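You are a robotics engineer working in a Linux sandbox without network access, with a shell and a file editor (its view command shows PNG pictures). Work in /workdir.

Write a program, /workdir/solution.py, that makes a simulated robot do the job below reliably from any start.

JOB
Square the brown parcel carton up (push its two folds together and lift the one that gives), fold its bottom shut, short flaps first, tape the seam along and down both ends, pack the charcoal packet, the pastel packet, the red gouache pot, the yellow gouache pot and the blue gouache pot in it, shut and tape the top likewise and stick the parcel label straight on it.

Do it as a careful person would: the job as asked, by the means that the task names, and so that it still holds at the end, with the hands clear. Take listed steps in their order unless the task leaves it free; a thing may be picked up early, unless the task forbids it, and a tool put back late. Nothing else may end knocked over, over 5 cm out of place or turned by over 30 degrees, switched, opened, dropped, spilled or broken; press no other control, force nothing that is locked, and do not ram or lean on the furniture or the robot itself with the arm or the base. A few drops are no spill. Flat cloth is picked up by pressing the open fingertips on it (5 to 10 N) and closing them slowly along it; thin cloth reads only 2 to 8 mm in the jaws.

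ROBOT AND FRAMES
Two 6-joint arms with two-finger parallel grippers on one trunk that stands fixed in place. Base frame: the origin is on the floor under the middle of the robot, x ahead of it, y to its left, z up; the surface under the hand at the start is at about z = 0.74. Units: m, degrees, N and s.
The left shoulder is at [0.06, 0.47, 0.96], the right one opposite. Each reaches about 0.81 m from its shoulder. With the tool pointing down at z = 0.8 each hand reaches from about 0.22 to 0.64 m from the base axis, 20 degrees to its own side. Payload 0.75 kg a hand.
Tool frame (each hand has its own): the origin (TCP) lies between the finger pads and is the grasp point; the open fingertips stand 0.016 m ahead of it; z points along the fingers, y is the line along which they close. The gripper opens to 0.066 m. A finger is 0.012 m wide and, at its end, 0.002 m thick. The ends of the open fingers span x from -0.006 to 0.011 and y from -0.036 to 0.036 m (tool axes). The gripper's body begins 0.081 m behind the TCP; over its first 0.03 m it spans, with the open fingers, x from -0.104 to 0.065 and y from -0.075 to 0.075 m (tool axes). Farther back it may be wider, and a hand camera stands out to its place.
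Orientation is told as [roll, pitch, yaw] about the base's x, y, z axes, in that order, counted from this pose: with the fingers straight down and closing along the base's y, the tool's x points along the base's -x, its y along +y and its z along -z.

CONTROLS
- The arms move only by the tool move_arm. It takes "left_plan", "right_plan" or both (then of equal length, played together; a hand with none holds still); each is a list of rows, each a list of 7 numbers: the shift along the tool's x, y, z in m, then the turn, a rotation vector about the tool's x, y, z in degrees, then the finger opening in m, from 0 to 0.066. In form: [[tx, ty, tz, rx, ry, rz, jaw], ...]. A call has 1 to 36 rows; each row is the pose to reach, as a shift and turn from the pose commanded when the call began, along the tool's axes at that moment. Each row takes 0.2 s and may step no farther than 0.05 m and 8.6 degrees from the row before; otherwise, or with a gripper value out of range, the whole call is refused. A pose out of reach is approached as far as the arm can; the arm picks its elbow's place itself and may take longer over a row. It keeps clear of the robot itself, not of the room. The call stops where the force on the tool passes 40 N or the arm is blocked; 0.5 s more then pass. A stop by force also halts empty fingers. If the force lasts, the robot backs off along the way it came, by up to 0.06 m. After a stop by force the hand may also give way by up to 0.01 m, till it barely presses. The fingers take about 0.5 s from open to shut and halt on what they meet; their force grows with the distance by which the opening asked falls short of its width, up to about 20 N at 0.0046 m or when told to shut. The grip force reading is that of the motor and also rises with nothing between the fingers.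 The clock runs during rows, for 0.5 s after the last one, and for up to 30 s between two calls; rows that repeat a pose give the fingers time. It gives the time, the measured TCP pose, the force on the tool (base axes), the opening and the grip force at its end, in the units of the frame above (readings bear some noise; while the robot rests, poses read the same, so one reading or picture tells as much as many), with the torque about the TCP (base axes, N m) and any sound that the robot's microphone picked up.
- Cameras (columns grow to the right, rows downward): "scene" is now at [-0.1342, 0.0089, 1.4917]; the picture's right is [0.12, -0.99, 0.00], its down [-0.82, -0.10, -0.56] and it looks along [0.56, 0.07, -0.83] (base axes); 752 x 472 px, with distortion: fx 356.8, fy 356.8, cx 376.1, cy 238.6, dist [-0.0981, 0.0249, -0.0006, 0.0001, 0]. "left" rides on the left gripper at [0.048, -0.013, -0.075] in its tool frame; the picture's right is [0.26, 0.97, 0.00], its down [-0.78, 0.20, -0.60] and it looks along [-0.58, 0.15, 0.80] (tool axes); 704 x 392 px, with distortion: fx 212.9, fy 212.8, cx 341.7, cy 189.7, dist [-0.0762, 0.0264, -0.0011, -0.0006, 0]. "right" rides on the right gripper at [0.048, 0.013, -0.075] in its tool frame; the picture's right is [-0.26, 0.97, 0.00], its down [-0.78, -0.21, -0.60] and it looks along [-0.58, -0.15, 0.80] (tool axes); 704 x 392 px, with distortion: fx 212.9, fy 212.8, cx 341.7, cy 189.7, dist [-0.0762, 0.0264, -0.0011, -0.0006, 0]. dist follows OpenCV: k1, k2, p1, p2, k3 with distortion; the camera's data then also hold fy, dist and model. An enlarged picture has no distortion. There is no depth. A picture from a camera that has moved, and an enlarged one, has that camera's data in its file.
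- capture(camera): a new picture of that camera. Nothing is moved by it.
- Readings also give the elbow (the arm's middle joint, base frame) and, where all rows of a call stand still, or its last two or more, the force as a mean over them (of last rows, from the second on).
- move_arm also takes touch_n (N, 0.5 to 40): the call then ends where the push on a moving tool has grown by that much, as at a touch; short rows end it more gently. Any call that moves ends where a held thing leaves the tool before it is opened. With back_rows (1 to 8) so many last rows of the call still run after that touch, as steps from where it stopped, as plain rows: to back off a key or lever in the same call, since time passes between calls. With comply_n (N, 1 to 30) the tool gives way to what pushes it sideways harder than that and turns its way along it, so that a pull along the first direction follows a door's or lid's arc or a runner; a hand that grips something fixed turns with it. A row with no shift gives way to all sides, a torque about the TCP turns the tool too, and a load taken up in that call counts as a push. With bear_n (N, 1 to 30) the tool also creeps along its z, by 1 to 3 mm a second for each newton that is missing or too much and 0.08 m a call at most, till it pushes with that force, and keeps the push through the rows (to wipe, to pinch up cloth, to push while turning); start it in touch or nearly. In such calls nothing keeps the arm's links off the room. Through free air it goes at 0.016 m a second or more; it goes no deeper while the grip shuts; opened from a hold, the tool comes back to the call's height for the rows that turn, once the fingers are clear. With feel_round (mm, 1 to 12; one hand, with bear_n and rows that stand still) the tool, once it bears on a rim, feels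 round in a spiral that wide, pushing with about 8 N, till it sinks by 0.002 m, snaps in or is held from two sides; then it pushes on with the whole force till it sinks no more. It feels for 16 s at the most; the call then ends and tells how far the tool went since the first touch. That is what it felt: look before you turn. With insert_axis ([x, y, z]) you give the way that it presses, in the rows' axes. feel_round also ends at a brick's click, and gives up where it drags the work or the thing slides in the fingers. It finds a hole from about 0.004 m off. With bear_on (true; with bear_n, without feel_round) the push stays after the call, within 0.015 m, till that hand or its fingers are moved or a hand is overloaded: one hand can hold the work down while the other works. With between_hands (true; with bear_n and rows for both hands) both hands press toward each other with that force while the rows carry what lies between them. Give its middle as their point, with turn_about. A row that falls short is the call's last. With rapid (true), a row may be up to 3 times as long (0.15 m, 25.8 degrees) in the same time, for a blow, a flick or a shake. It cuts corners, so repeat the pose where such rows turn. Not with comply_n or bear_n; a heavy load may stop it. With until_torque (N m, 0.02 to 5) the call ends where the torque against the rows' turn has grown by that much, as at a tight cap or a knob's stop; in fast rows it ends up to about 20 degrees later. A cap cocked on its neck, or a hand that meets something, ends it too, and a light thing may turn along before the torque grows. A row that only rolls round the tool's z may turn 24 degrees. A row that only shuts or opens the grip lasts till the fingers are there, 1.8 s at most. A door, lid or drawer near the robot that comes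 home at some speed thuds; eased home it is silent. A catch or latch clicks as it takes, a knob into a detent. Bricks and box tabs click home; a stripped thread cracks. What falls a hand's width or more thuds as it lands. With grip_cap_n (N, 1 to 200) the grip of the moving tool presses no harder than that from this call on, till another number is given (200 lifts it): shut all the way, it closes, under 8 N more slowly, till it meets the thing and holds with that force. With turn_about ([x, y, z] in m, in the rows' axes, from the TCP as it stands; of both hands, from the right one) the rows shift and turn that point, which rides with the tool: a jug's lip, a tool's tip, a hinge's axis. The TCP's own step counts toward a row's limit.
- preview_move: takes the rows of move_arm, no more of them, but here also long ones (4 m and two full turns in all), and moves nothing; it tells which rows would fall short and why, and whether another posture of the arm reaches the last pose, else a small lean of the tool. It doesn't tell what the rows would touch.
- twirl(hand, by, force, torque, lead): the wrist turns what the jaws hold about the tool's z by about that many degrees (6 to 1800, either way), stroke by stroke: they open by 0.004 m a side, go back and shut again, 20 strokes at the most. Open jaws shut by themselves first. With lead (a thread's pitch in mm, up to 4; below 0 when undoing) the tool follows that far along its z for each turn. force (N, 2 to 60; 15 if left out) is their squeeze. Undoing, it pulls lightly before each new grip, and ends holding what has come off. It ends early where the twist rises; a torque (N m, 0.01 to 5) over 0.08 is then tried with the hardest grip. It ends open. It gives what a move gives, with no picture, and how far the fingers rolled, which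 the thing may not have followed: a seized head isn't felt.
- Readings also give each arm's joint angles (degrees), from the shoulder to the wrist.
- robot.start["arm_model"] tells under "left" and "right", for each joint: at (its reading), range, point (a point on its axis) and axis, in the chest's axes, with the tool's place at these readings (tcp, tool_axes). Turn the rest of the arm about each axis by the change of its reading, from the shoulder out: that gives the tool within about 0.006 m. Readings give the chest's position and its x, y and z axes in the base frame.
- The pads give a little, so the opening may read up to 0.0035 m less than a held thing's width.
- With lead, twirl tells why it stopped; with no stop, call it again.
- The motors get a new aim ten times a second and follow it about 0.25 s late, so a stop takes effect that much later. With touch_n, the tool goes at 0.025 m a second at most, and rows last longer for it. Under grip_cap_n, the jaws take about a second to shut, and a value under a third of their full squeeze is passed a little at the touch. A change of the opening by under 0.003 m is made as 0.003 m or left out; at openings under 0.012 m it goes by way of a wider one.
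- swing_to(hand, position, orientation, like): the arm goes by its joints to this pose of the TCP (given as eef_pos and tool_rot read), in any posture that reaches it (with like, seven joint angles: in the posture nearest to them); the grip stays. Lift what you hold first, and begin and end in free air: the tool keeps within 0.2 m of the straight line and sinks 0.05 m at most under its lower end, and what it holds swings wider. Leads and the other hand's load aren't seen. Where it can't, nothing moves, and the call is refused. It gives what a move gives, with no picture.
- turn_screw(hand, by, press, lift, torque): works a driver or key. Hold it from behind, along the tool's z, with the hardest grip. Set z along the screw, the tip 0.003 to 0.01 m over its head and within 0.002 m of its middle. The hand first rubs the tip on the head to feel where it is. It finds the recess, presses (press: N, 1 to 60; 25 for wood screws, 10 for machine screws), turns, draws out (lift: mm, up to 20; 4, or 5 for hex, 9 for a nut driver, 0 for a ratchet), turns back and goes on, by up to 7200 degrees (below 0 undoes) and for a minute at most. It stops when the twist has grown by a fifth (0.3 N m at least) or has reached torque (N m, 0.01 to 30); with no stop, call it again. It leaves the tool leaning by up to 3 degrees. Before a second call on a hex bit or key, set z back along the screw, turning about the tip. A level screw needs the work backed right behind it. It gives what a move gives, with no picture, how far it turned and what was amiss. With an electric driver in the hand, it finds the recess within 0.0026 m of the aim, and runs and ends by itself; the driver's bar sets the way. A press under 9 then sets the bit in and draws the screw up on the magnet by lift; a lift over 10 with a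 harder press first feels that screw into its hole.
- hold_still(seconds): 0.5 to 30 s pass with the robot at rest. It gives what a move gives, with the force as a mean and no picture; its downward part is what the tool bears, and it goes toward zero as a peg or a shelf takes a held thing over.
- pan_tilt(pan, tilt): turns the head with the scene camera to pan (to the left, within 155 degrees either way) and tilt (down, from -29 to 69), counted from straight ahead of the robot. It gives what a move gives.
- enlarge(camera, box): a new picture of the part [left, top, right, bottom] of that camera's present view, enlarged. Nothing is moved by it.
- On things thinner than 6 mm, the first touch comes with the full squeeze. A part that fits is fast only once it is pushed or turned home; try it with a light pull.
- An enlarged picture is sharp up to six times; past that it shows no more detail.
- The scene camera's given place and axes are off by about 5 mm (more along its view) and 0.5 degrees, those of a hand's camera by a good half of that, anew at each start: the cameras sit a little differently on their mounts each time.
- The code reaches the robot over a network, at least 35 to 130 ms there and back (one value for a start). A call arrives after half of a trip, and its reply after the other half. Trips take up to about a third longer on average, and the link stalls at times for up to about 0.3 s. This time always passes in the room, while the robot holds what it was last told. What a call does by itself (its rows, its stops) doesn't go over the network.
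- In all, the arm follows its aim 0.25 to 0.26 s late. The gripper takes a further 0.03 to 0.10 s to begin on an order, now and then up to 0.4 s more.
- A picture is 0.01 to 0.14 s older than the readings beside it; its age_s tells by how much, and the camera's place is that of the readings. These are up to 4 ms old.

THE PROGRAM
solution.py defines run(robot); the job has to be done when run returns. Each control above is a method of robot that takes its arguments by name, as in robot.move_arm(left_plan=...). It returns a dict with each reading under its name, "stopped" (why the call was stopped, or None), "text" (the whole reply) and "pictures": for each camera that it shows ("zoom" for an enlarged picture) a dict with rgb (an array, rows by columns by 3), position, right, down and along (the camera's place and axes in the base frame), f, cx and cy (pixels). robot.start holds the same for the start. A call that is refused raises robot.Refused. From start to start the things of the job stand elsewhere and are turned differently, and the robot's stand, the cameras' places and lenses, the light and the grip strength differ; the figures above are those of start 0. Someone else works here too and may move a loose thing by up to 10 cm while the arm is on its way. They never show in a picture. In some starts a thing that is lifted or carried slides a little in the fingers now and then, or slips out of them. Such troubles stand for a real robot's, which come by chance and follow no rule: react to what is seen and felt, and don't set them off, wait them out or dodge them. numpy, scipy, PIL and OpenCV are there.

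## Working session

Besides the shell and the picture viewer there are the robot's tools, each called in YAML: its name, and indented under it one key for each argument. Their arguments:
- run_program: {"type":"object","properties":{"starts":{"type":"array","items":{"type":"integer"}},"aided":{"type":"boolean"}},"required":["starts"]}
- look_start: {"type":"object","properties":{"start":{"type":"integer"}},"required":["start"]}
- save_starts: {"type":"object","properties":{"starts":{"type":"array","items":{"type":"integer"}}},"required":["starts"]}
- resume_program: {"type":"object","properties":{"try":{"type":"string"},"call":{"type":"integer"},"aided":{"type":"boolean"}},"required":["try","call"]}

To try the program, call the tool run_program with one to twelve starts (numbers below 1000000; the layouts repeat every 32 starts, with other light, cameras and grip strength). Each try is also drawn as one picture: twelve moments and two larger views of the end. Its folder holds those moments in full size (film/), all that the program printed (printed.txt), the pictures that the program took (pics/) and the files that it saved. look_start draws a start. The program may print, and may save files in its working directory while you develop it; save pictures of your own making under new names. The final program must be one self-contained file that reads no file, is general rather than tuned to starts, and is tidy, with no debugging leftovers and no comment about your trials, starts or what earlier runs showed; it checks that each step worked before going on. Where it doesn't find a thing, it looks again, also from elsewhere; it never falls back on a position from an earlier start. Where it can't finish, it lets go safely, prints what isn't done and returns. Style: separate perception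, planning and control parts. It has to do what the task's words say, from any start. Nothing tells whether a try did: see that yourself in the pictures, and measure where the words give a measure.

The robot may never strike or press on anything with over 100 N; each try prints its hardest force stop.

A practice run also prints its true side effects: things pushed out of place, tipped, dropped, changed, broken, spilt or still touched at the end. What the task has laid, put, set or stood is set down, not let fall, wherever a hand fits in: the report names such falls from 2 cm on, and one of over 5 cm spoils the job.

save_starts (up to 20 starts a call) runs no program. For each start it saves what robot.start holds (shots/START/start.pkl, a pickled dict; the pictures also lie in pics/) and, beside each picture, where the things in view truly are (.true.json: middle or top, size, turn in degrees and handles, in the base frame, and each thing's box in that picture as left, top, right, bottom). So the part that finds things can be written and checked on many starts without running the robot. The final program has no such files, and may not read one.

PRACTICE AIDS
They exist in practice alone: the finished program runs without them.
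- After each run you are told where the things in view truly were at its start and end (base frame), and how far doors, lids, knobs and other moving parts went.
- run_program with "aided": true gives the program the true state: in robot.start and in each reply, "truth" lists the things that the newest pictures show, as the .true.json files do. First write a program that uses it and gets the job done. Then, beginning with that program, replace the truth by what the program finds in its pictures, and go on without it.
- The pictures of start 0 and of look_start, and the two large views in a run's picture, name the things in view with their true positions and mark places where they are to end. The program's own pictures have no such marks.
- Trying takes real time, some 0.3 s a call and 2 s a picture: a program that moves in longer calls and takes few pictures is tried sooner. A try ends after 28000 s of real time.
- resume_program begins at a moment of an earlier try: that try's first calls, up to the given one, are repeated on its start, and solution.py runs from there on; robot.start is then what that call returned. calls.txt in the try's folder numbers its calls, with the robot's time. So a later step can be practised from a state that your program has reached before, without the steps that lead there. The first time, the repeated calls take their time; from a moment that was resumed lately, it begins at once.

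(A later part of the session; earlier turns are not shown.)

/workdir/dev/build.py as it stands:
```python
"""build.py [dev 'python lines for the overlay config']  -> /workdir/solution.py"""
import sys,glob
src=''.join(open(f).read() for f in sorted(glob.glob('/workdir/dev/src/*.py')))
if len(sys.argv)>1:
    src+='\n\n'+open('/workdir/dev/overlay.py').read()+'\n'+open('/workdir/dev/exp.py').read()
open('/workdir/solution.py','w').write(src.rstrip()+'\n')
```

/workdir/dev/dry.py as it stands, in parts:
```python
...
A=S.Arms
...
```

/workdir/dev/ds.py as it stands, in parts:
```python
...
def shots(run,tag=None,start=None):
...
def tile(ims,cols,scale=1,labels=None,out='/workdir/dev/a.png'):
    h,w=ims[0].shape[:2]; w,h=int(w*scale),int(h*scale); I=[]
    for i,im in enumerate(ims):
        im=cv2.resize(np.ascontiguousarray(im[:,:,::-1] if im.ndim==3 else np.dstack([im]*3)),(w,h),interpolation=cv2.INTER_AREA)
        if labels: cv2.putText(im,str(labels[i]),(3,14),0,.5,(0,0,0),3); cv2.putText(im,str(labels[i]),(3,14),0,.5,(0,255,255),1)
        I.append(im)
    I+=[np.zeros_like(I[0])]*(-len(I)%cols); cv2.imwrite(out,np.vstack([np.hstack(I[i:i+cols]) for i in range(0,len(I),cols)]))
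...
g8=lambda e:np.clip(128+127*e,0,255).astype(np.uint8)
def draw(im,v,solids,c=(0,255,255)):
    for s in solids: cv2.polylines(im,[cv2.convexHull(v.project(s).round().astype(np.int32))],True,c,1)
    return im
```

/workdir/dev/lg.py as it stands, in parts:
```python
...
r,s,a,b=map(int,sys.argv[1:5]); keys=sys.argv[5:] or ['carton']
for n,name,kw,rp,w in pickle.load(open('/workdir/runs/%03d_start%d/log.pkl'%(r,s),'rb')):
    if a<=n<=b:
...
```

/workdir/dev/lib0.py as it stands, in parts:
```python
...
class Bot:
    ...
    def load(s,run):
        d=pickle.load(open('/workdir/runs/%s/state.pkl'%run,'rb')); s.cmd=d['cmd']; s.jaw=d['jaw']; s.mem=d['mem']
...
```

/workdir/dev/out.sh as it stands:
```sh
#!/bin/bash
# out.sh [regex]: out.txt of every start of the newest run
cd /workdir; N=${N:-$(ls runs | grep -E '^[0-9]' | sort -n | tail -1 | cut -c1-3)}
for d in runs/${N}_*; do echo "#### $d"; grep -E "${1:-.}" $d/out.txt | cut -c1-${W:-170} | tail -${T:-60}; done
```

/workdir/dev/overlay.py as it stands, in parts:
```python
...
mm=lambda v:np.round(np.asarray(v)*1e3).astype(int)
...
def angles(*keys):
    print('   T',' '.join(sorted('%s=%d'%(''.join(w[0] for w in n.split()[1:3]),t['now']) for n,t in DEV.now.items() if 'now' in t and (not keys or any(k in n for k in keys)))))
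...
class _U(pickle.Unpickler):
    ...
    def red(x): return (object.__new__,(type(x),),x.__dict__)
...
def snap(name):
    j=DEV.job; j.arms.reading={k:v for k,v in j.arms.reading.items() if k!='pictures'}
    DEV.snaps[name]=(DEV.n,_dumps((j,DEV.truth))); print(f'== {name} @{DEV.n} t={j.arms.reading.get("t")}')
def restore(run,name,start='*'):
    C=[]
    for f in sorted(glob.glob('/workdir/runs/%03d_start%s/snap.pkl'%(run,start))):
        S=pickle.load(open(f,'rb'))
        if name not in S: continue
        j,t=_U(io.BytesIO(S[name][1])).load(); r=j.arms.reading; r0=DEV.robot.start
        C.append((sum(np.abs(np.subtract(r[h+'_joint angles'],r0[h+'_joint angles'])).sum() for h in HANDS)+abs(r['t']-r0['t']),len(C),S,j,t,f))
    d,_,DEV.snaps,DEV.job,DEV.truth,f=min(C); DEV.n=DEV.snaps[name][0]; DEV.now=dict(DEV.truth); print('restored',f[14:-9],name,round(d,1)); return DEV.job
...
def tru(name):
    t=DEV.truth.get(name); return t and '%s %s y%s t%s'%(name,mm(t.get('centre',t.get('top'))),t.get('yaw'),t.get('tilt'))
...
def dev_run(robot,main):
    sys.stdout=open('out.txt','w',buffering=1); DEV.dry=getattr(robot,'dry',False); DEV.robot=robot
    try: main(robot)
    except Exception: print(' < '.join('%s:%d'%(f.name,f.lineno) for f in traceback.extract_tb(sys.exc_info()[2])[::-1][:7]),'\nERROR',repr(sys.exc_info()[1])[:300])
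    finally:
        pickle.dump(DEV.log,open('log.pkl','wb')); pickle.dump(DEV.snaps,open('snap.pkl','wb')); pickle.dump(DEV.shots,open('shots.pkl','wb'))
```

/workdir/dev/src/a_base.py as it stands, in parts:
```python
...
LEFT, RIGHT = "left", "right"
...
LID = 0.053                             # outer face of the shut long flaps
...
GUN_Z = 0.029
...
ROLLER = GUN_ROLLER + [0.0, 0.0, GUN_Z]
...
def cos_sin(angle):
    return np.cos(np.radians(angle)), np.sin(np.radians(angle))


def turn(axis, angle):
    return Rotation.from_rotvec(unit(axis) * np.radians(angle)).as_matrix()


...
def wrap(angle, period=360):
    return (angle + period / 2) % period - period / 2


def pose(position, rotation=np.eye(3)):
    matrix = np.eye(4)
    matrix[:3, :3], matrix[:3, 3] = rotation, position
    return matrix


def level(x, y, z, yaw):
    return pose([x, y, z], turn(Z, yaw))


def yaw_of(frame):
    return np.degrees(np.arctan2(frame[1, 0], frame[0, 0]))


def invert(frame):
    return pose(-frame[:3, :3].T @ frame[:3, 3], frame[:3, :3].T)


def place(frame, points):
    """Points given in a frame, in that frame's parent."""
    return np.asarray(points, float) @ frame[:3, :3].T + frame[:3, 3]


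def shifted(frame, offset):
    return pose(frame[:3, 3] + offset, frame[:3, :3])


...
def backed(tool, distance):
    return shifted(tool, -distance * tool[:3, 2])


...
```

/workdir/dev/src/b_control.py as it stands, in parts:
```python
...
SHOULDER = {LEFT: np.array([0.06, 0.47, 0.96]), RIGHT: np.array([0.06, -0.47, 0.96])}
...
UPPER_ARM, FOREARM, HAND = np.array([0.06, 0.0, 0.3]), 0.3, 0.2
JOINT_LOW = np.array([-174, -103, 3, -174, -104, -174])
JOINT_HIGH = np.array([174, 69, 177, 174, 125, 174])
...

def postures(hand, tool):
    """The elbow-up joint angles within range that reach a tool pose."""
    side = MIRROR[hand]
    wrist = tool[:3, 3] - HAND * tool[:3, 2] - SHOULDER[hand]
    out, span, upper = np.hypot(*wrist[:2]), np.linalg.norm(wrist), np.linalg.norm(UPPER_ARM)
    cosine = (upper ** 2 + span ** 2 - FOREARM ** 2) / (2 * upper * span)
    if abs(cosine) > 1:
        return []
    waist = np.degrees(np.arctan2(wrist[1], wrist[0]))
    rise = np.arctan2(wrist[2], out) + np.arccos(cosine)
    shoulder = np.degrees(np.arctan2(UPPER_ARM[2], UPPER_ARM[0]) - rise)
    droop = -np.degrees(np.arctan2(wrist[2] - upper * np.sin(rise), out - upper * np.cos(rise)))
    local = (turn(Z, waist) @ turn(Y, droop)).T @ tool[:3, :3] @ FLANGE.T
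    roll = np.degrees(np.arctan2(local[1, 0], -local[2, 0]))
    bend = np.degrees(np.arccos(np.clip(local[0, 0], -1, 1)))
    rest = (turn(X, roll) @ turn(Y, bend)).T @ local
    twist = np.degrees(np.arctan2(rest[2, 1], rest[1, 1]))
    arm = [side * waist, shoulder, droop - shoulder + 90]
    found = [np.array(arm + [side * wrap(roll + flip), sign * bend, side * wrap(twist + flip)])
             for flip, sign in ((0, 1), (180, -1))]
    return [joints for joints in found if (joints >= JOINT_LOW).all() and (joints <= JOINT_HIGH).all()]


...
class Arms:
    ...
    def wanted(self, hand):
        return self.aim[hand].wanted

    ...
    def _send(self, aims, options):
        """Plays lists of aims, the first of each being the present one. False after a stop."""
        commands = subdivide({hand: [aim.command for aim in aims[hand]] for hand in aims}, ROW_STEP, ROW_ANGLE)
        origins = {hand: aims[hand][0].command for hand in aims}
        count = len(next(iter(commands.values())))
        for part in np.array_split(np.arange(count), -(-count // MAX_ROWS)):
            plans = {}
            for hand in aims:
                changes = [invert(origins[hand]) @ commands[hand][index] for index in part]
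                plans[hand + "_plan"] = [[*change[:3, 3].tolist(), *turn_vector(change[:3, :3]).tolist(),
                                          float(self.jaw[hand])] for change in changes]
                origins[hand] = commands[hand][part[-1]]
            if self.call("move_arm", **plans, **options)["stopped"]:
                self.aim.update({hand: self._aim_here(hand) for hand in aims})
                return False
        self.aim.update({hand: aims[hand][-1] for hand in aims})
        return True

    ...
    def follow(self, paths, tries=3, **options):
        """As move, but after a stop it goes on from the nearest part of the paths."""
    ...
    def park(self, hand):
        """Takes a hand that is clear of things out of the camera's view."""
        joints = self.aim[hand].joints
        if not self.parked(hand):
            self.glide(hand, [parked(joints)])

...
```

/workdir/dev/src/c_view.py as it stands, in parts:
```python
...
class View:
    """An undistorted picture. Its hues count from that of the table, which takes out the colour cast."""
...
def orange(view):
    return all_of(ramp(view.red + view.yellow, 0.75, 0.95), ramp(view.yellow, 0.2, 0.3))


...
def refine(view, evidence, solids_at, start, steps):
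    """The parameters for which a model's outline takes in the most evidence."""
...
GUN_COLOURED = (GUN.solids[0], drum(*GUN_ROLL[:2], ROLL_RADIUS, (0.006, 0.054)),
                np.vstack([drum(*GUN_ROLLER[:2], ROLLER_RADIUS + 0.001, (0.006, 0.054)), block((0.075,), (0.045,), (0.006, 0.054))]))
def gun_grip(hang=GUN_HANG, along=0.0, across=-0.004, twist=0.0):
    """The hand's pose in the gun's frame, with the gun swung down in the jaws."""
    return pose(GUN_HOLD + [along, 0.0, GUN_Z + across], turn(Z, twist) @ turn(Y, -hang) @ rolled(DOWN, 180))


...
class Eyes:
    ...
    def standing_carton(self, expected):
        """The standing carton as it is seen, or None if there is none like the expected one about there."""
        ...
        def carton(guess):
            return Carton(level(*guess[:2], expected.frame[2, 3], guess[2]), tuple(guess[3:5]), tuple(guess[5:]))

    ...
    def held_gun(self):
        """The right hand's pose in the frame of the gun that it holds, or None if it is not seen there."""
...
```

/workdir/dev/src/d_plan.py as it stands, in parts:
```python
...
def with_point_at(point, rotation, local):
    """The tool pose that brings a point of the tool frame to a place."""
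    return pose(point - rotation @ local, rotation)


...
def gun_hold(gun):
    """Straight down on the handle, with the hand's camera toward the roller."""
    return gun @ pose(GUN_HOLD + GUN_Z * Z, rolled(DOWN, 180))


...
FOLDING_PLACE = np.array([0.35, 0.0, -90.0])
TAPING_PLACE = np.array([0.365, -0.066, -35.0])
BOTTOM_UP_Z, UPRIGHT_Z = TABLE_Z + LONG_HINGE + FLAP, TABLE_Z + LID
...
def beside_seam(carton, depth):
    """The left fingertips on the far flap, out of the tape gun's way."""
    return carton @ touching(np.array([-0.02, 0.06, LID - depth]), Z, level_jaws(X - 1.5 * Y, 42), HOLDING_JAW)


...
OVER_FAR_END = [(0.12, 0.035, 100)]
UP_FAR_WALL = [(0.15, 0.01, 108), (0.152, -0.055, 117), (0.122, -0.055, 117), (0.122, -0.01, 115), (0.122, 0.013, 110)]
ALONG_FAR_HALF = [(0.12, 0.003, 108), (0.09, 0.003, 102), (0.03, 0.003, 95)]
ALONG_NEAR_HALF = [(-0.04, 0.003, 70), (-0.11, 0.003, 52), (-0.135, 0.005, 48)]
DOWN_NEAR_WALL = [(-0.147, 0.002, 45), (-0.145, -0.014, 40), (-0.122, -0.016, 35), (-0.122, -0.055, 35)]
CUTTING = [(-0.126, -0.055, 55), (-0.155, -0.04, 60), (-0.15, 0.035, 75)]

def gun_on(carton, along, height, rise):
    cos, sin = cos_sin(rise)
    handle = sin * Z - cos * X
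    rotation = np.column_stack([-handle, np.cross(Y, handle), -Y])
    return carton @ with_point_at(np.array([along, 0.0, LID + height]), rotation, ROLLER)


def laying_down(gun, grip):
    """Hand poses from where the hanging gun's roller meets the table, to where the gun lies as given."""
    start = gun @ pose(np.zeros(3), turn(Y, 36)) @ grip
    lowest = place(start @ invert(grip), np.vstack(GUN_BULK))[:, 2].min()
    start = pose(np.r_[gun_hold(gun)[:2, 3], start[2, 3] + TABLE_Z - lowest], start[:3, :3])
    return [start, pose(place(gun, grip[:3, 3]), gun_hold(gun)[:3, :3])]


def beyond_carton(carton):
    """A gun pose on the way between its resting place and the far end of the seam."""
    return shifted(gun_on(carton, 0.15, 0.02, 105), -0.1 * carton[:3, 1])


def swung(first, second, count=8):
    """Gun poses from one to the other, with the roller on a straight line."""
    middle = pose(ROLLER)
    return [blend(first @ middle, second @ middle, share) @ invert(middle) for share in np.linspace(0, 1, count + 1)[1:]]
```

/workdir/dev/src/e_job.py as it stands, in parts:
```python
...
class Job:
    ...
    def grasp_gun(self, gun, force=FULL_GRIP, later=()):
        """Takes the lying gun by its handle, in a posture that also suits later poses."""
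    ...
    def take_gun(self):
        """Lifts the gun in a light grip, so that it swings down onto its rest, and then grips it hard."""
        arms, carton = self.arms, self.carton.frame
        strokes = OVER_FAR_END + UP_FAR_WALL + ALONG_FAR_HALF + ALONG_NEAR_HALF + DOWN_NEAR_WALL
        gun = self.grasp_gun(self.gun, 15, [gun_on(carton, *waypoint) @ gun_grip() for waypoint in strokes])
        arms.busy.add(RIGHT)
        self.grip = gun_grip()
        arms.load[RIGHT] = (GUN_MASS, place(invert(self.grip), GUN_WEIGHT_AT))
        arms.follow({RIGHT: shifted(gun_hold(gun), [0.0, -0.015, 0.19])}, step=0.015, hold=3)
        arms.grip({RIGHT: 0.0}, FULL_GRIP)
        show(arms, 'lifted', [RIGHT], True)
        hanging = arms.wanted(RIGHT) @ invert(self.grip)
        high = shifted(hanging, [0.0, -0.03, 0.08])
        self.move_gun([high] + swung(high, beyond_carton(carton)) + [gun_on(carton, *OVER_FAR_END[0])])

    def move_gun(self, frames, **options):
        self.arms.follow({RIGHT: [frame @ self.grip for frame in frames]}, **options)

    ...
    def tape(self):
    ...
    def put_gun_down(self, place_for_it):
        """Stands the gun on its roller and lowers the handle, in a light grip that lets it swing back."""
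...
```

resume_program:
  try: "047_start5"
  call: 111
  aided: true

```text
start 5: the program ran to its end; ended at 356 s after 23 calls; force stops 0; side effects: wj carton back bottom is still touched; wj carton front bottom is still touched; picture: runs/048_start5/film.png
truly, at the start (base frame, m): charcoal packet middle [0.528, 0.525, 0.76], turned -59.0 degrees; brown parcel carton inside top [0.344, 0.167, 0.828], turned -107.0 degrees; pastel packet middle [0.456, 0.481, 0.759], turned -59.0 degrees; red gouache pot middle [0.338, 0.357, 0.774], turned -59.0 degrees; yellow gouache pot middle [0.291, 0.434, 0.774], turned -59.0 degrees; blue gouache pot middle [0.379, 0.434, 0.774], turned -59.0 degrees; parcel label middle [0.418, -0.401, 0.815], turned -92.0 degrees; brown parcel carton back bottom flap middle [0.248, 0.018, 0.752], turned to 0.0 degrees (shut 90.0, open 0.0); brown parcel carton back wall middle [0.338, -0.009, 0.752], turned to 178.0 degrees (shut 90.0, open 0.0); brown parcel carton back top flap middle [0.428, -0.036, 0.752], turned to 0.0 degrees (shut 90.0, open 0.0); brown parcel carton front bottom flap middle [0.297, 0.181, 0.742], turned to 0.0 degrees (shut 90.0, open 0.0); brown parcel carton left bottom flap middle [0.311, 0.213, 0.749], turned to 0.0 degrees (shut 90.0, open 0.0); brown parcel carton left wall middle [0.397, 0.187, 0.749], turned to 2.0 degrees (shut 90.0, open 0.0); brown parcel carton front top flap middle [0.477, 0.127, 0.742], turned to 0.0 degrees (shut 90.0, open 0.0); brown parcel carton left top flap middle [0.483, 0.161, 0.749], turned to 0.0 degrees (shut 90.0, open 0.0); parcel goods board middle [0.421, 0.46, 0.744], turned -59.0 degrees
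truly, at the end (base frame, m): brown parcel carton middle [0.327, -0.143, 0.876], turned -32.0 degrees; charcoal packet middle [0.528, 0.525, 0.76], turned -59.0 degrees; brown parcel carton inside top [0.373, -0.07, 0.921], turned -32.0 degrees; pastel packet middle [0.456, 0.481, 0.759], turned -59.0 degrees; red gouache pot middle [0.338, 0.357, 0.774], turned -59.0 degrees; yellow gouache pot middle [0.291, 0.434, 0.774], turned -59.0 degrees; blue gouache pot middle [0.379, 0.434, 0.774], turned -59.0 degrees; parcel label middle [0.418, -0.401, 0.815], turned -92.0 degrees; brown parcel carton left bottom flap middle [0.304, -0.025, 0.919], turned to 95.3 degrees (shut 90.0, open 0.0); brown parcel carton back bottom flap middle [0.391, -0.029, 0.927], turned to 90.4 degrees (shut 90.0, open 0.0); brown parcel carton front bottom flap middle [0.35, -0.107, 0.927], turned to 90.2 degrees (shut 90.0, open 0.0); brown parcel carton left wall middle [0.267, -0.004, 0.876], turned to 92.1 degrees (shut 90.0, open 0.0); brown parcel carton back wall middle [0.413, 0.007, 0.876], turned to 87.9 degrees (shut 90.0, open 0.0); brown parcel carton right bottom flap middle [0.436, -0.111, 0.919], turned to 95.0 degrees (shut 90.0, open 0.0); brown parcel carton left top flap middle [0.267, -0.004, 0.787], turned to 0.0 degrees (shut 90.0, open 0.0); brown parcel carton front top flap middle [0.328, -0.142, 0.783], turned to 1.9 degrees (shut 90.0, open 0.0)
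truly, parts that move: brown parcel carton back bottom flap turns from 90 (shut) to 0 (open) degrees: 0 at the start, 0 to 90.4 on the way, 90.4 at the end; brown parcel carton back wall turns from 90 (shut) to 0 (open) degrees: 178 at the start, 87.9 to 178 on the way, 87.9 at the end; brown parcel carton back top flap turns from 90 (shut) to 0 (open) degrees: 0 at the start, 0 to 1.4 on the way, 0.9 at the end; brown parcel carton front bottom flap turns from 90 (shut) to 0 (open) degrees: 0 at the start, 0 to 90.4 on the way, 90.2 at the end; brown parcel carton left bottom flap turns from 90 (shut) to 0 (open) degrees: 0 at the start, -9 to 157.2 on the way, 95.3 at the end; brown parcel carton left wall turns from 90 (shut) to 0 (open) degrees: 2 at the start, 2 to 92.1 on the way, 92.1 at the end; brown parcel carton front top flap turns from 90 (shut) to 0 (open) degrees: 0 at the start, -0.3 to 1.9 on the way, 1.9 at the end; brown parcel carton left top flap turns from 90 (shut) to 0 (open) degrees: 0 at the start, 0 to 0 on the way, 0 at the end
```

```bash
cd /workdir && dev/out.sh
```

```text
#### runs/048_start5
restored 047_start5 short 0.0
   seen [350   1] [-90.  93.  93.  -3.   4.] 1.0 0.97 | true [341   2 876] y-90
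[119] squeezed l p[352 132 907] e[2 7 0] w66 | r p[ 351 -131  905] e[ 1 -7 -2] w66
   T bw=89 lw=90 rw=90
[120] carried l p[257   5 907] e[-5 -1  0] w66 q[ 71  23  90 -14  52  43] | r p[ 474 -145  909] e[ 7 -7  2] w66 q[  32   44   54   18   90 -114]
   T bw=91 lw=88 rw=88
== carried @121 t=321.9
   seen [367 -73] [-33.  94.  94.  -3.   3.] 1.0 0.84 | true in [357 -73 921] y-34.0
[129] long l p[370 -17 946] e[ 5 -1 13] w52 | r p[ 368 -112  946] e[ 0  5 13] w41
   T bb=90 bw=87 fb=90 lb=95 lw=92 rb=95 rw=92
[131] astride l p[321 -39 946] e[ 4 -2 16] w51 | r p[ 369 -118 1005] e[ 1  0 -2] w41
   T bb=90 fb=90 lb=95 rb=95
== long @131 t=349.5
   seen [380 -67] [-31.  94.  94.  90.  90.] 0.79 0.92 | true in [373 -70 921] y-32.0
travel:463 < reach:1216 < hover:1225 < grasp_gun:1278 < take_gun:1429 < main:1574 < dev_run:1562 
ERROR Trouble('the right hand has no posture for [ 0.29 -0.31  0.86]')
```

```bash
cd /workdir && python3 - <<'E'
p='dev/src/d_plan.py'; s=open(p).read()
s=s.replace('''def swung(first''','''def lifting(gun):
    return shifted(gun_hold(gun), [0.0, -0.015, 0.19])


def way_to_seam(gun, carton):
    """Gun poses from where it hangs over its resting place to above the far end of the seam."""
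    high = shifted(lifting(gun) @ invert(gun_grip()), [0.0, -0.03, 0.08])
    return [high] + swung(high, beyond_carton(carton)) + [gun_on(carton, *OVER_FAR_END[0])]


def swung(first''')
open(p,'w').write(s)
p='dev/src/e_job.py'; s=open(p).read()
s=s.replace('''        gun = self.grasp_gun(self.gun, 15, [gun_on(carton, *waypoint) @ gun_grip() for waypoint in strokes])
''','''        later = way_to_seam(self.gun, carton) + [gun_on(carton, *waypoint) for waypoint in strokes]
        gun = self.grasp_gun(self.gun, 15, [lifting(self.gun)] + [frame @ gun_grip() for frame in later])
''').replace("shifted(gun_hold(gun), [0.0, -0.015, 0.19])}","lifting(gun)}")
i=s.index("        hanging = arms.wanted(RIGHT)"); j=s.index("    def move_gun")
s=s[:i]+"        self.move_gun(way_to_seam(gun, carton))\n\n"+s[j:]
open(p,'w').write(s)
E
cat > dev/t2.py <<'E'
from ds import *
for c,g in((level(.38,-.067,.876,-31),level(.335,-.285,.74,6)),(level(.365,-.066,.793,-35),level(.345,-.295,.74,-6))):
    P=[gun_hold(g),lifting(g)]+[f@gun_grip() for f in way_to_seam(g,c)+[gun_on(c,*w) for w in UP_FAR_WALL+ALONG_FAR_HALF+ALONG_NEAR_HALF+DOWN_NEAR_WALL+CUTTING]]
    for i,T in enumerate(P):
        if i<13 or i%3==0: print(i,*[p.round().astype(int) for p in postures(RIGHT,T)])
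E
cd dev; python3 t2.py
```

```text
0 [  36   17  136    0   27 -150]
1 [  33  -12  125    0   68 -153]
2 [  28  -19  115    0   84 -158]
3 [  28  -10  103    6   89 -142] [  28  -10  103 -174  -89   38]
4 [  27   -2   90   13   93 -128] [  27   -2   90 -167  -93   52]
5 [  24    6   79   19   97 -113] [  24    6   79 -161  -97   67]
6 [ 21  13  68  25  98 -98] [  21   13   68 -155  -98   82]
7 [ 18  18  60  31  97 -83] [  18   18   60 -149  -97   97]
8 [ 15  21  56  35  94 -69] [  15   21   56 -145  -94  111]
9 [ 12  21  57  37  89 -56] [  12   21   57 -143  -89  124]
10 [ 10  18  63  39  81 -44] [  10   18   63 -141  -81  136]
11 [ 23  30  39  29  82 -29] [  23   30   39 -151  -82  151]
12
15 [ 16  42  34  43  86 -30] [  16   42   34 -137  -86  150]
18 [ 25  24  56  31  72 -32] [  25   24   56 -149  -72  148]
21 [ 89  19  71 -50  71  25] [  89   19   71  130  -71 -155]
24 [ 98  31  63 -61  81  28] [  98   31   63  119  -81 -152]
27 [ 89  20  79 -51  65  33] [  89   20   79  129  -65 -147]
0 [  35   17  135    0   28 -139]
1 [  33  -11  123    0   68 -141]
2 [  27  -18  114    0   84 -147]
3 [  27  -10  104    6   87 -133] [  27  -10  104 -174  -87   47]
4 [  25   -2   95   13   88 -120] [  25   -2   95 -167  -88   60]
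5 [  23    4   87   19   89 -107] [  23    4   87 -161  -89   73]
6 [ 20   9  81  24  87 -95] [  20    9   81 -156  -87   85]
7 [ 17  12  79  30  84 -83] [  17   12   79 -150  -84   97]
8 [ 14  13  79  34  79 -73] [  14   13   79 -146  -79  107]
9 [ 12  13  83  38  72 -63] [  12   13   83 -142  -72  117]
10 [ 10  11  90  42  64 -54] [  10   11   90 -138  -64  126]
11 [ 24  18  74  31  59 -37] [  24   18   74 -149  -59  143]
12 [ 17  28  66  40  66 -42] [  17   28   66 -140  -66  138]
15 [ 16  31  69  46  66 -45] [  16   31   69 -134  -66  135]
18 [ 26  17  82  34  53 -39] [  26   17   82 -146  -53  141]
21 [ 91  25  77 -55  68  38] [  91   25   77  125  -68 -142]
24 [ 99  41  62 -62  80  38] [  99   41   62  118  -80 -142]
27 [ 91  28  82 -56  62  47] [  91   28   82  124  -62 -133]
```

```bash
cd /workdir && python3 - <<'E'
p='dev/src/d_plan.py'; s=open(p).read()
i=s.index('def gun_on'); j=s.index('def laying_down')
s=s[:i]+'''def gun_on(carton, along, height, rise):
    """The gun over the seam; it leans a little toward the shoulder where the arm would be too stretched."""
    cos, sin = cos_sin(rise)
    handle = sin * Z - cos * X
    upright = np.column_stack([-handle, np.cross(Y, handle), -Y])
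    for lean in range(0, 14, 2):
        gun = carton @ with_point_at(np.array([along, 0.0, LID + height]), turn(X, lean) @ upright, ROLLER)
        if stretch(RIGHT, gun @ gun_grip()) < EASY_STRETCH:
            break
    return gun


'''+s[j:]
s=s.replace("TAPING_PLACE = np.array([0.365, -0.066, -35.0])","TAPING_PLACE = np.array([0.357, -0.068, -36.0])")
open(p,'w').write(s)
p='dev/src/b_control.py'; s=open(p).read()
s=s.replace('''def postures(hand''','''def stretch(hand, tool):
    """The distance from the shoulder to the wrist."""
    return np.linalg.norm(backed(tool, HAND)[:3, 3] - SHOULDER[hand])


def postures(hand''').replace("JOINT_LOW =","EASY_STRETCH = 0.574\nJOINT_LOW =")
open(p,'w').write(s)
E
cat > dev/exp.py <<'E'
def main(robot):
    J=restore(48,'long'); A=J.arms
    J.park([RIGHT]); J.carton=J.eyes.standing_carton(J.carton)
    J.take_gun(); snap('gun')
    J.tape(); snap('taped'); J.eyes.held_gun()
    J.put_gun_down(J.gun); snap('down'); print(tru('red tape gun'))
    A.follow({LEFT:beside_seam(J.carton.frame,-.06)}); A.busy.clear(); J.park(); J.carton=J.eyes.standing_carton(J.carton); angles()
def run(robot): dev_run(robot,main)
E
python3 dev/build.py dev && python3 dev/dry.py | grep -v deck
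```

```text
   ! right glides 15 mm from carton in take_gun:1458 self.move_gun(way_to_seam(gun, carton))
== gun @142 t=349.5
   ! right q3min 49 in tape:1474 self.stroke(UP_FAR_WALL + ALONG_FAR_HALF)
   ! right glides 19 mm from carton in tape:1478 self.move_gun([gun_on(carton, 0.0, 0.04, 90), gun_on(carton,
== taped @163 t=349.5
   ! right glides 15 mm from carton in put_gun_down:1485 self.move_gun([beyond] + swung(beyond, high))
== down @172 t=349.5
 t 108
```

resume_program:
  try: "048_start5"
  call: 131
  aided: true

```text
start 5: the program ran to its end; ended at 463 s after 45 calls; force stops 0; side effects: none; picture: runs/049_start5/film.png
truly, at the start (base frame, m): charcoal packet middle [0.528, 0.525, 0.76], turned -59.0 degrees; brown parcel carton inside top [0.344, 0.167, 0.828], turned -107.0 degrees; pastel packet middle [0.456, 0.481, 0.759], turned -59.0 degrees; red gouache pot middle [0.338, 0.357, 0.774], turned -59.0 degrees; yellow gouache pot middle [0.291, 0.434, 0.774], turned -59.0 degrees; blue gouache pot middle [0.379, 0.434, 0.774], turned -59.0 degrees; parcel label middle [0.418, -0.401, 0.815], turned -92.0 degrees; brown parcel carton back bottom flap middle [0.248, 0.018, 0.752], turned to 0.0 degrees (shut 90.0, open 0.0); brown parcel carton back wall middle [0.338, -0.009, 0.752], turned to 178.0 degrees (shut 90.0, open 0.0); brown parcel carton back top flap middle [0.428, -0.036, 0.752], turned to 0.0 degrees (shut 90.0, open 0.0); brown parcel carton front bottom flap middle [0.297, 0.181, 0.742], turned to 0.0 degrees (shut 90.0, open 0.0); brown parcel carton left bottom flap middle [0.311, 0.213, 0.749], turned to 0.0 degrees (shut 90.0, open 0.0); brown parcel carton left wall middle [0.397, 0.187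, 0.749], turned to 2.0 degrees (shut 90.0, open 0.0); brown parcel carton front top flap middle [0.477, 0.127, 0.742], turned to 0.0 degrees (shut 90.0, open 0.0); brown parcel carton left top flap middle [0.483, 0.161, 0.749], turned to 0.0 degrees (shut 90.0, open 0.0); parcel goods board middle [0.421, 0.46, 0.744], turned -59.0 degrees
truly, at the end (base frame, m): brown parcel carton middle [0.249, -0.015, 0.876], turned -65.0 degrees; charcoal packet middle [0.528, 0.525, 0.76], turned -59.0 degrees; brown parcel carton inside top [0.327, 0.021, 0.921], turned -65.0 degrees; pastel packet middle [0.456, 0.481, 0.759], turned -59.0 degrees; red gouache pot middle [0.338, 0.357, 0.774], turned -59.0 degrees; yellow gouache pot middle [0.291, 0.434, 0.774], turned -59.0 degrees; blue gouache pot middle [0.379, 0.434, 0.774], turned -59.0 degrees; parcel label middle [0.418, -0.401, 0.815], turned -92.0 degrees; label feeder middle [0.444, -0.402, 0.777], turned -92.0 degrees; red tape gun middle [0.338, -0.282, 0.769], turned 6.0 degrees; brown parcel carton left bottom flap middle [0.295, 0.09, 0.919], turned to 95.4 degrees (shut 90.0, open 0.0); brown parcel carton back bottom flap middle [0.377, 0.037, 0.953], turned to 53.6 degrees (shut 90.0, open 0.0); brown parcel carton left wall middle [0.278, 0.129, 0.876], turned to 87.8 degrees (shut 90.0, open 0.0); parcel goods board middle [0.421, 0.46, 0.744], turned -59.0 degrees; brown parcel carton back wall middle [0.409, 0.052, 0.876], turned to 92.2 degrees (shut 90.0, open 0.0); carton leaflet middle [0.724, -0.317, 0.873], turned -88.0 degrees
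truly, parts that move: brown parcel carton back bottom flap turns from 90 (shut) to 0 (open) degrees: 0 at the start, 0 to 90.8 on the way, 53.6 at the end; brown parcel carton back wall turns from 90 (shut) to 0 (open) degrees: 178 at the start, 87.9 to 178 on the way, 92.2 at the end; brown parcel carton back top flap turns from 90 (shut) to 0 (open) degrees: 0 at the start, -7.4 to 0.9 on the way, 0.2 at the end; brown parcel carton front bottom flap turns from 90 (shut) to 0 (open) degrees: 0 at the start, -44.9 to 90.4 on the way, -6 at the end; brown parcel carton left bottom flap turns from 90 (shut) to 0 (open) degrees: 0 at the start, 0 to 95.5 on the way, 95.4 at the end; brown parcel carton left wall turns from 90 (shut) to 0 (open) degrees: 2 at the start, 2 to 92.1 on the way, 87.8 at the end; brown parcel carton front top flap turns from 90 (shut) to 0 (open) degrees: 0 at the start, -0.3 to 3.8 on the way, 3.8 at the end; brown parcel carton left top flap turns from 90 (shut) to 0 (open) degrees: 0 at the start, 0 to 0 on the way, 0 at the end
```

```bash
cd /workdir && dev/out.sh
```

```text
#### runs/049_start5
restored 048_start5 long 0.0
   seen [380 -68] [-31.  94.  94.  90.  90.] 0.79 0.93 | true in [373 -70 921] y-32.0
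[140] lifted r p[ 287 -317  954] e[0 2 1] w22 q[  34  -12  124    0   68 -154]
== gun @142 t=384.7
   gun 51 [-4  0] 0 0.91 0.65 roller err None
== taped @163 t=434.4
   gun 53 [-20  -5] -3 0.92 0.66 roller err None
[168] toe r p[ 287 -305  879] e[0 0 0] w22 q[  42  -10  140  -15   38 -133]
red tape gun [ 343 -281  849] y6.0 t36
[170] flat r p[ 284 -306  765] e[1 0 2] w22
red tape gun [ 338 -282  769] y6.0 t0
== down @172 t=455.2
red tape gun [ 338 -282  769] y6.0 t0
   seen [339  19] [-68.  94.  94.  90.  96.] 0.99 0.87 | true in [327  21 921] y-65.0
   T bb=53 bw=92 lb=95 lw=87
```

```bash
cd /workdir && sed -i "s/DEV.dry=getattr(robot,'dry',False)/DEV.dry=getattr(robot,'dry',False) is True/; s/^        pickle.dump(DEV.log/        if not DEV.dry and getattr(DEV,'away',True): robot.pan_tilt(pan=150,tilt=0)\n        pickle.dump(DEV.log/" dev/overlay.py && cat > dev/rep.py <<'E'
"""rep.py run start from to: true roller per call"""
from ds import *
r,s,a,b=map(int,sys.argv[1:5]); C=None
for n,name,kw,rp,w in pickle.load(open('/workdir/runs/%03d_start%d/log.pkl'%(r,s),'rb')):
    T={t['name'].replace('brown parcel ',''):t for t in rp.get('truth',[])}
    if 'carton inside' in T: t=T['carton inside']; C=level(*t['top'][:2],.876 if t['top'][2]>.88 else .793,wrap(t['yaw']+45,180)-45)
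    if a<=n<=b and name=='move_arm' and 'red tape gun' in T:
        t=T['red tape gun']; like=w[RIGHT]@invert(gun_grip()); c=np.array(t['centre']); R=Rotation.align_vectors([np.array(t['handles'][0])-c,like[:3,1]],[[-.094,-.0165,0],Y],weights=[np.inf,1])[0].as_matrix()
        L=invert(C)@pose(c-GUN_Z*R[:,2],R); W=invert(C)@like
        print(n,mm(place(W,ROLLER)-LID*Z),'>',mm(place(L,ROLLER)-LID*Z),round(np.degrees(np.arctan2(-L[2,0],L[0,0]))),'box',mm(C[:2,3]),round(yaw_of(C)),[round(T[k]['now']) for k in('carton front bottom flap','carton back bottom flap') if k in T],rp.get('heard') or '')
E
cd dev; python3 rep.py 49 5 141 164; python3 - <<'E'
from ds import *
ims=[]
for s in shots(49)[-3:]:
    v=View(s['pic'],s['mount'],s['hue']); ims+=[s['pic']['rgb'],np.dstack([g8(np.maximum(red(v),orange(v)))]*3)]
tile(ims[:5],3,.6)
E
```

```text
141 [ 182 -198 -116] > [ 254 -146    8] 67 box [372 -71] -32 [90, 90] 
142 [ 182 -198 -116] > [241 -44  20] 84 box [372 -71] -32 [90, 90] 
144 [125   9  35] > [154   6   1] 108 box [372 -71] -32 [90, 90] 
145 [157   1  13] > [153   5 -62] 117 box [372 -71] -32 [90, 90] 
146 [159   1 -52] > [133  -2 -65] 115 box [372 -71] -32 [90, 90] 
147 [129   1 -51] > [133   3 -27] 113 box [372 -71] -32 [90, 90] 
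148 [129   1  -7] > [133   3  -3] 109 box [372 -71] -32 [90, 90] 
149 [129   1  17] > [134   3 -10] 106 box [372 -71] -32 [90, 90] 
150 [127   1   7] > [134  -1 -17] 93 box [372 -71] -32 [90, 90] rip
151 [99 11  8] > [134   1 -14] 75 box [366 -75] -34 [90, 90] 
152 [121 -12   8] > [146 -13 -15] 88 box [352  21] -60 [53, 90] 
153 [126  -8   8] > [119 -54  10] 59 box [350  25] -62 [30, 90] 
154 [ 72 -36   7] > [ 54 -54  23] 46 box [343  28] -65 [5, 90] 
155 [ 13 -76   7] > [ 27 -70  24] 44 box [343  28] -65 [-27, 90] snap
156 [ -8 -90   8] > [ 20 -74  27] 40 box [343  28] -65 [-33, 90] 
157 [-18 -97   5] > [ 19 -69  21] 34 box [343  28] -65 [-34, 90] 
158 [-16 -96 -11] > [ 33 -65  13] 30 box [343  28] -65 [-38, 90] 
159 [  2 -83 -13] > [ 32 -50  -6] 27 box [343  28] -65 [-45, 90] 
160 [  2 -83 -52] > [ 29 -48 -36] 51 box [343  28] -65 [-34, 91] 
161 [  0 -64 -51] > [  9 -50 -34] 56 box [324  19] -65 [-22, 90] 
162 [-25 -82 -36] > [  6 -57  26] 70 box [326  20] -64 [-10, 90] 
163 [-20 -87  39] > [205  60  20] 100 box [334  24] -64 [-6, 90] 
```

View /workdir/dev/a.png

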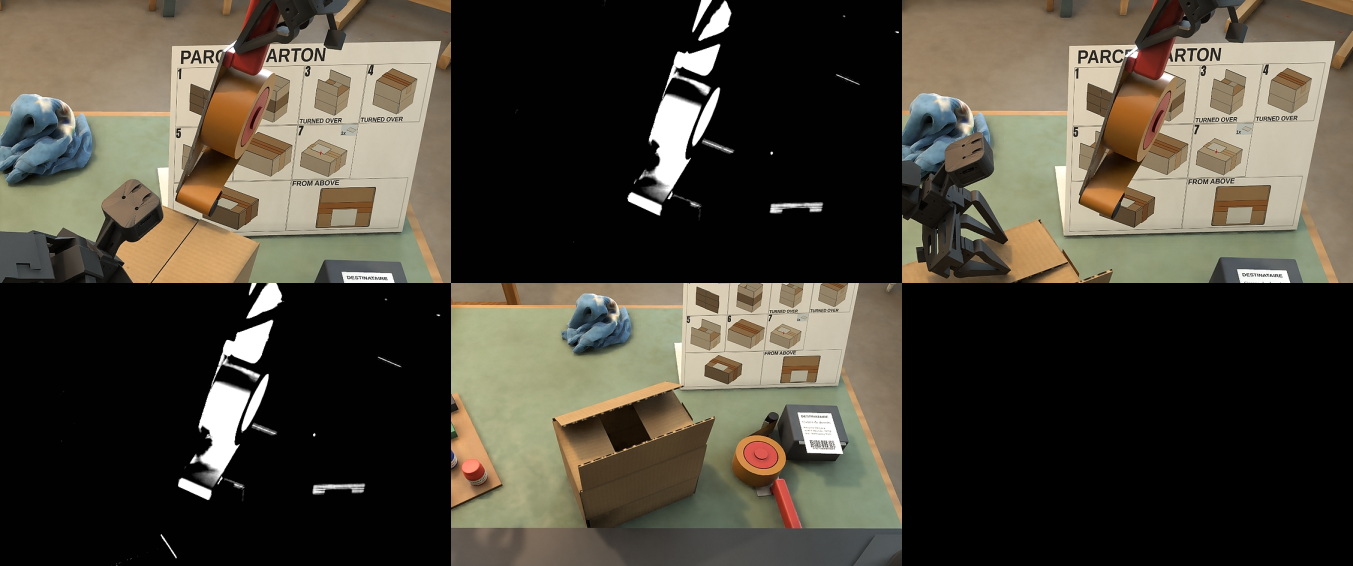

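```bash
cd /workdir/dev && cat > t3.py <<'E'
from ds import *
def truegun(t,like):
    c=np.array(t['centre']); R=Rotation.align_vectors([np.array(t['handles'][0])-c,like[:3,1]],[[-.094,-.0165,0],Y],weights=[np.inf,1])[0].as_matrix()
    return pose(c-GUN_Z*R[:,2],R)
L={n:rp for n,_,_,rp,_ in pickle.load(open('/workdir/runs/049_start5/log.pkl','rb'))}
ims=[]
for s in shots(49,'tape')+shots(49,'main')[1:2]:
    print(s['tag'],s['n'],list(s['now'])[:3]); tool=s['tool'][RIGHT]; t=s['truth']['red tape gun']; print(t)
    v=View(s['pic'],s['mount'],s['hue']); ev=np.maximum(red(v),orange(v)).astype(np.float32)
    sol=lambda g:[place(tool@invert(gun_grip(*g)),c) for c in GUN_COLOURED]
    f=refine(v,ev,sol,[50,0,-.004,0],[5,.008,.005,3]); G=tool@invert(gun_grip(*f)); T=truegun(t,G)
    print(f,'centre fit',mm(place(G,GUN_Z*Z)),'roller fit',mm(place(G,ROLLER)),'true',mm(place(T,ROLLER)),'tcp in true gun',mm((invert(T)@tool)[:3,3]-GUN_Z*Z))
    im=s['pic']['rgb'].copy(); draw(im,v,sol(f)); draw(im,v,[place(T,c) for c in GUN_COLOURED],(0,255,0)); ims.append(im[:400,180:560])
tile(ims,2,1.6)
E
python3 t3.py
```

```text
Traceback (most recent call last):
  File "/workdir/dev/t3.py", line 14, in <module>
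    tile(ims,2,1.6)
    ~~~~^^^^^^^^^^^
  File "/workdir/dev/ds.py", line 17, in tile
    h,w=ims[0].shape[:2]; w,h=int(w*scale),int(h*scale); I=[]
        ~~~^^^
IndexError: list index out of range
```

View /workdir/dev/a.png

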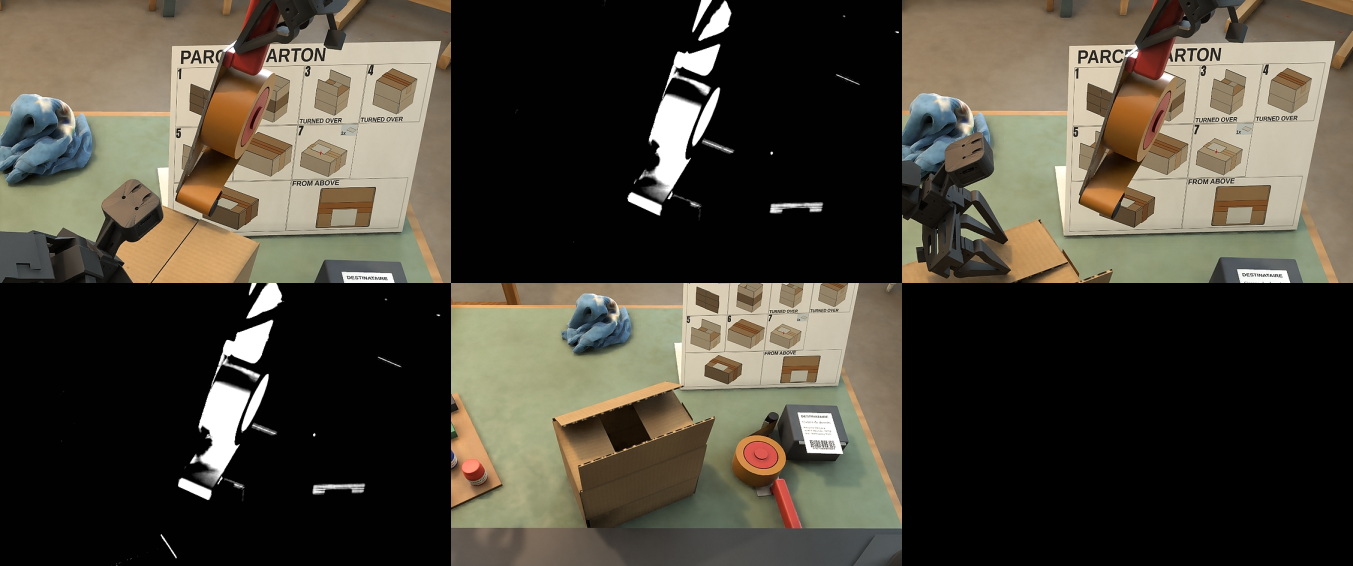

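```bash
cd /workdir/dev && sed -i "s/shots(49,'tape')+shots(49,'main')\[1:2\]/shots(49,'held_gun')/" t3.py && python3 t3.py
```

```text
held_gun 143 ['carton', 'charcoal packet', 'carton inside']
{'name': 'red tape gun', 'centre': [0.539, -0.171, 1.084], 'size': [0.307, 0.125, 0.058], 'yaw': 127.0, 'tilt': 94, 'foot_top_z': [0.92, 1.248], 'handles': [[0.536, -0.177, 1.178]]}
[50.834 -0.004  0.     0.159] centre fit [ 542 -171 1087] roller fit [ 483 -123  958] true [ 480 -124  954] tcp in true gun [-58 -13  -7]
held_gun 164 ['carton', 'charcoal packet', 'carton inside']
{'name': 'red tape gun', 'centre': [0.536, -0.178, 1.08], 'size': [0.307, 0.125, 0.058], 'yaw': 128.0, 'tilt': 94, 'foot_top_z': [0.916, 1.243], 'handles': [[0.532, -0.183, 1.175]]}
[52.363 -0.015 -0.005 -1.203] centre fit [ 540 -178 1082] roller fit [ 484 -131  950] true [ 478 -133  949] tcp in true gun [-67 -14 -12]
```

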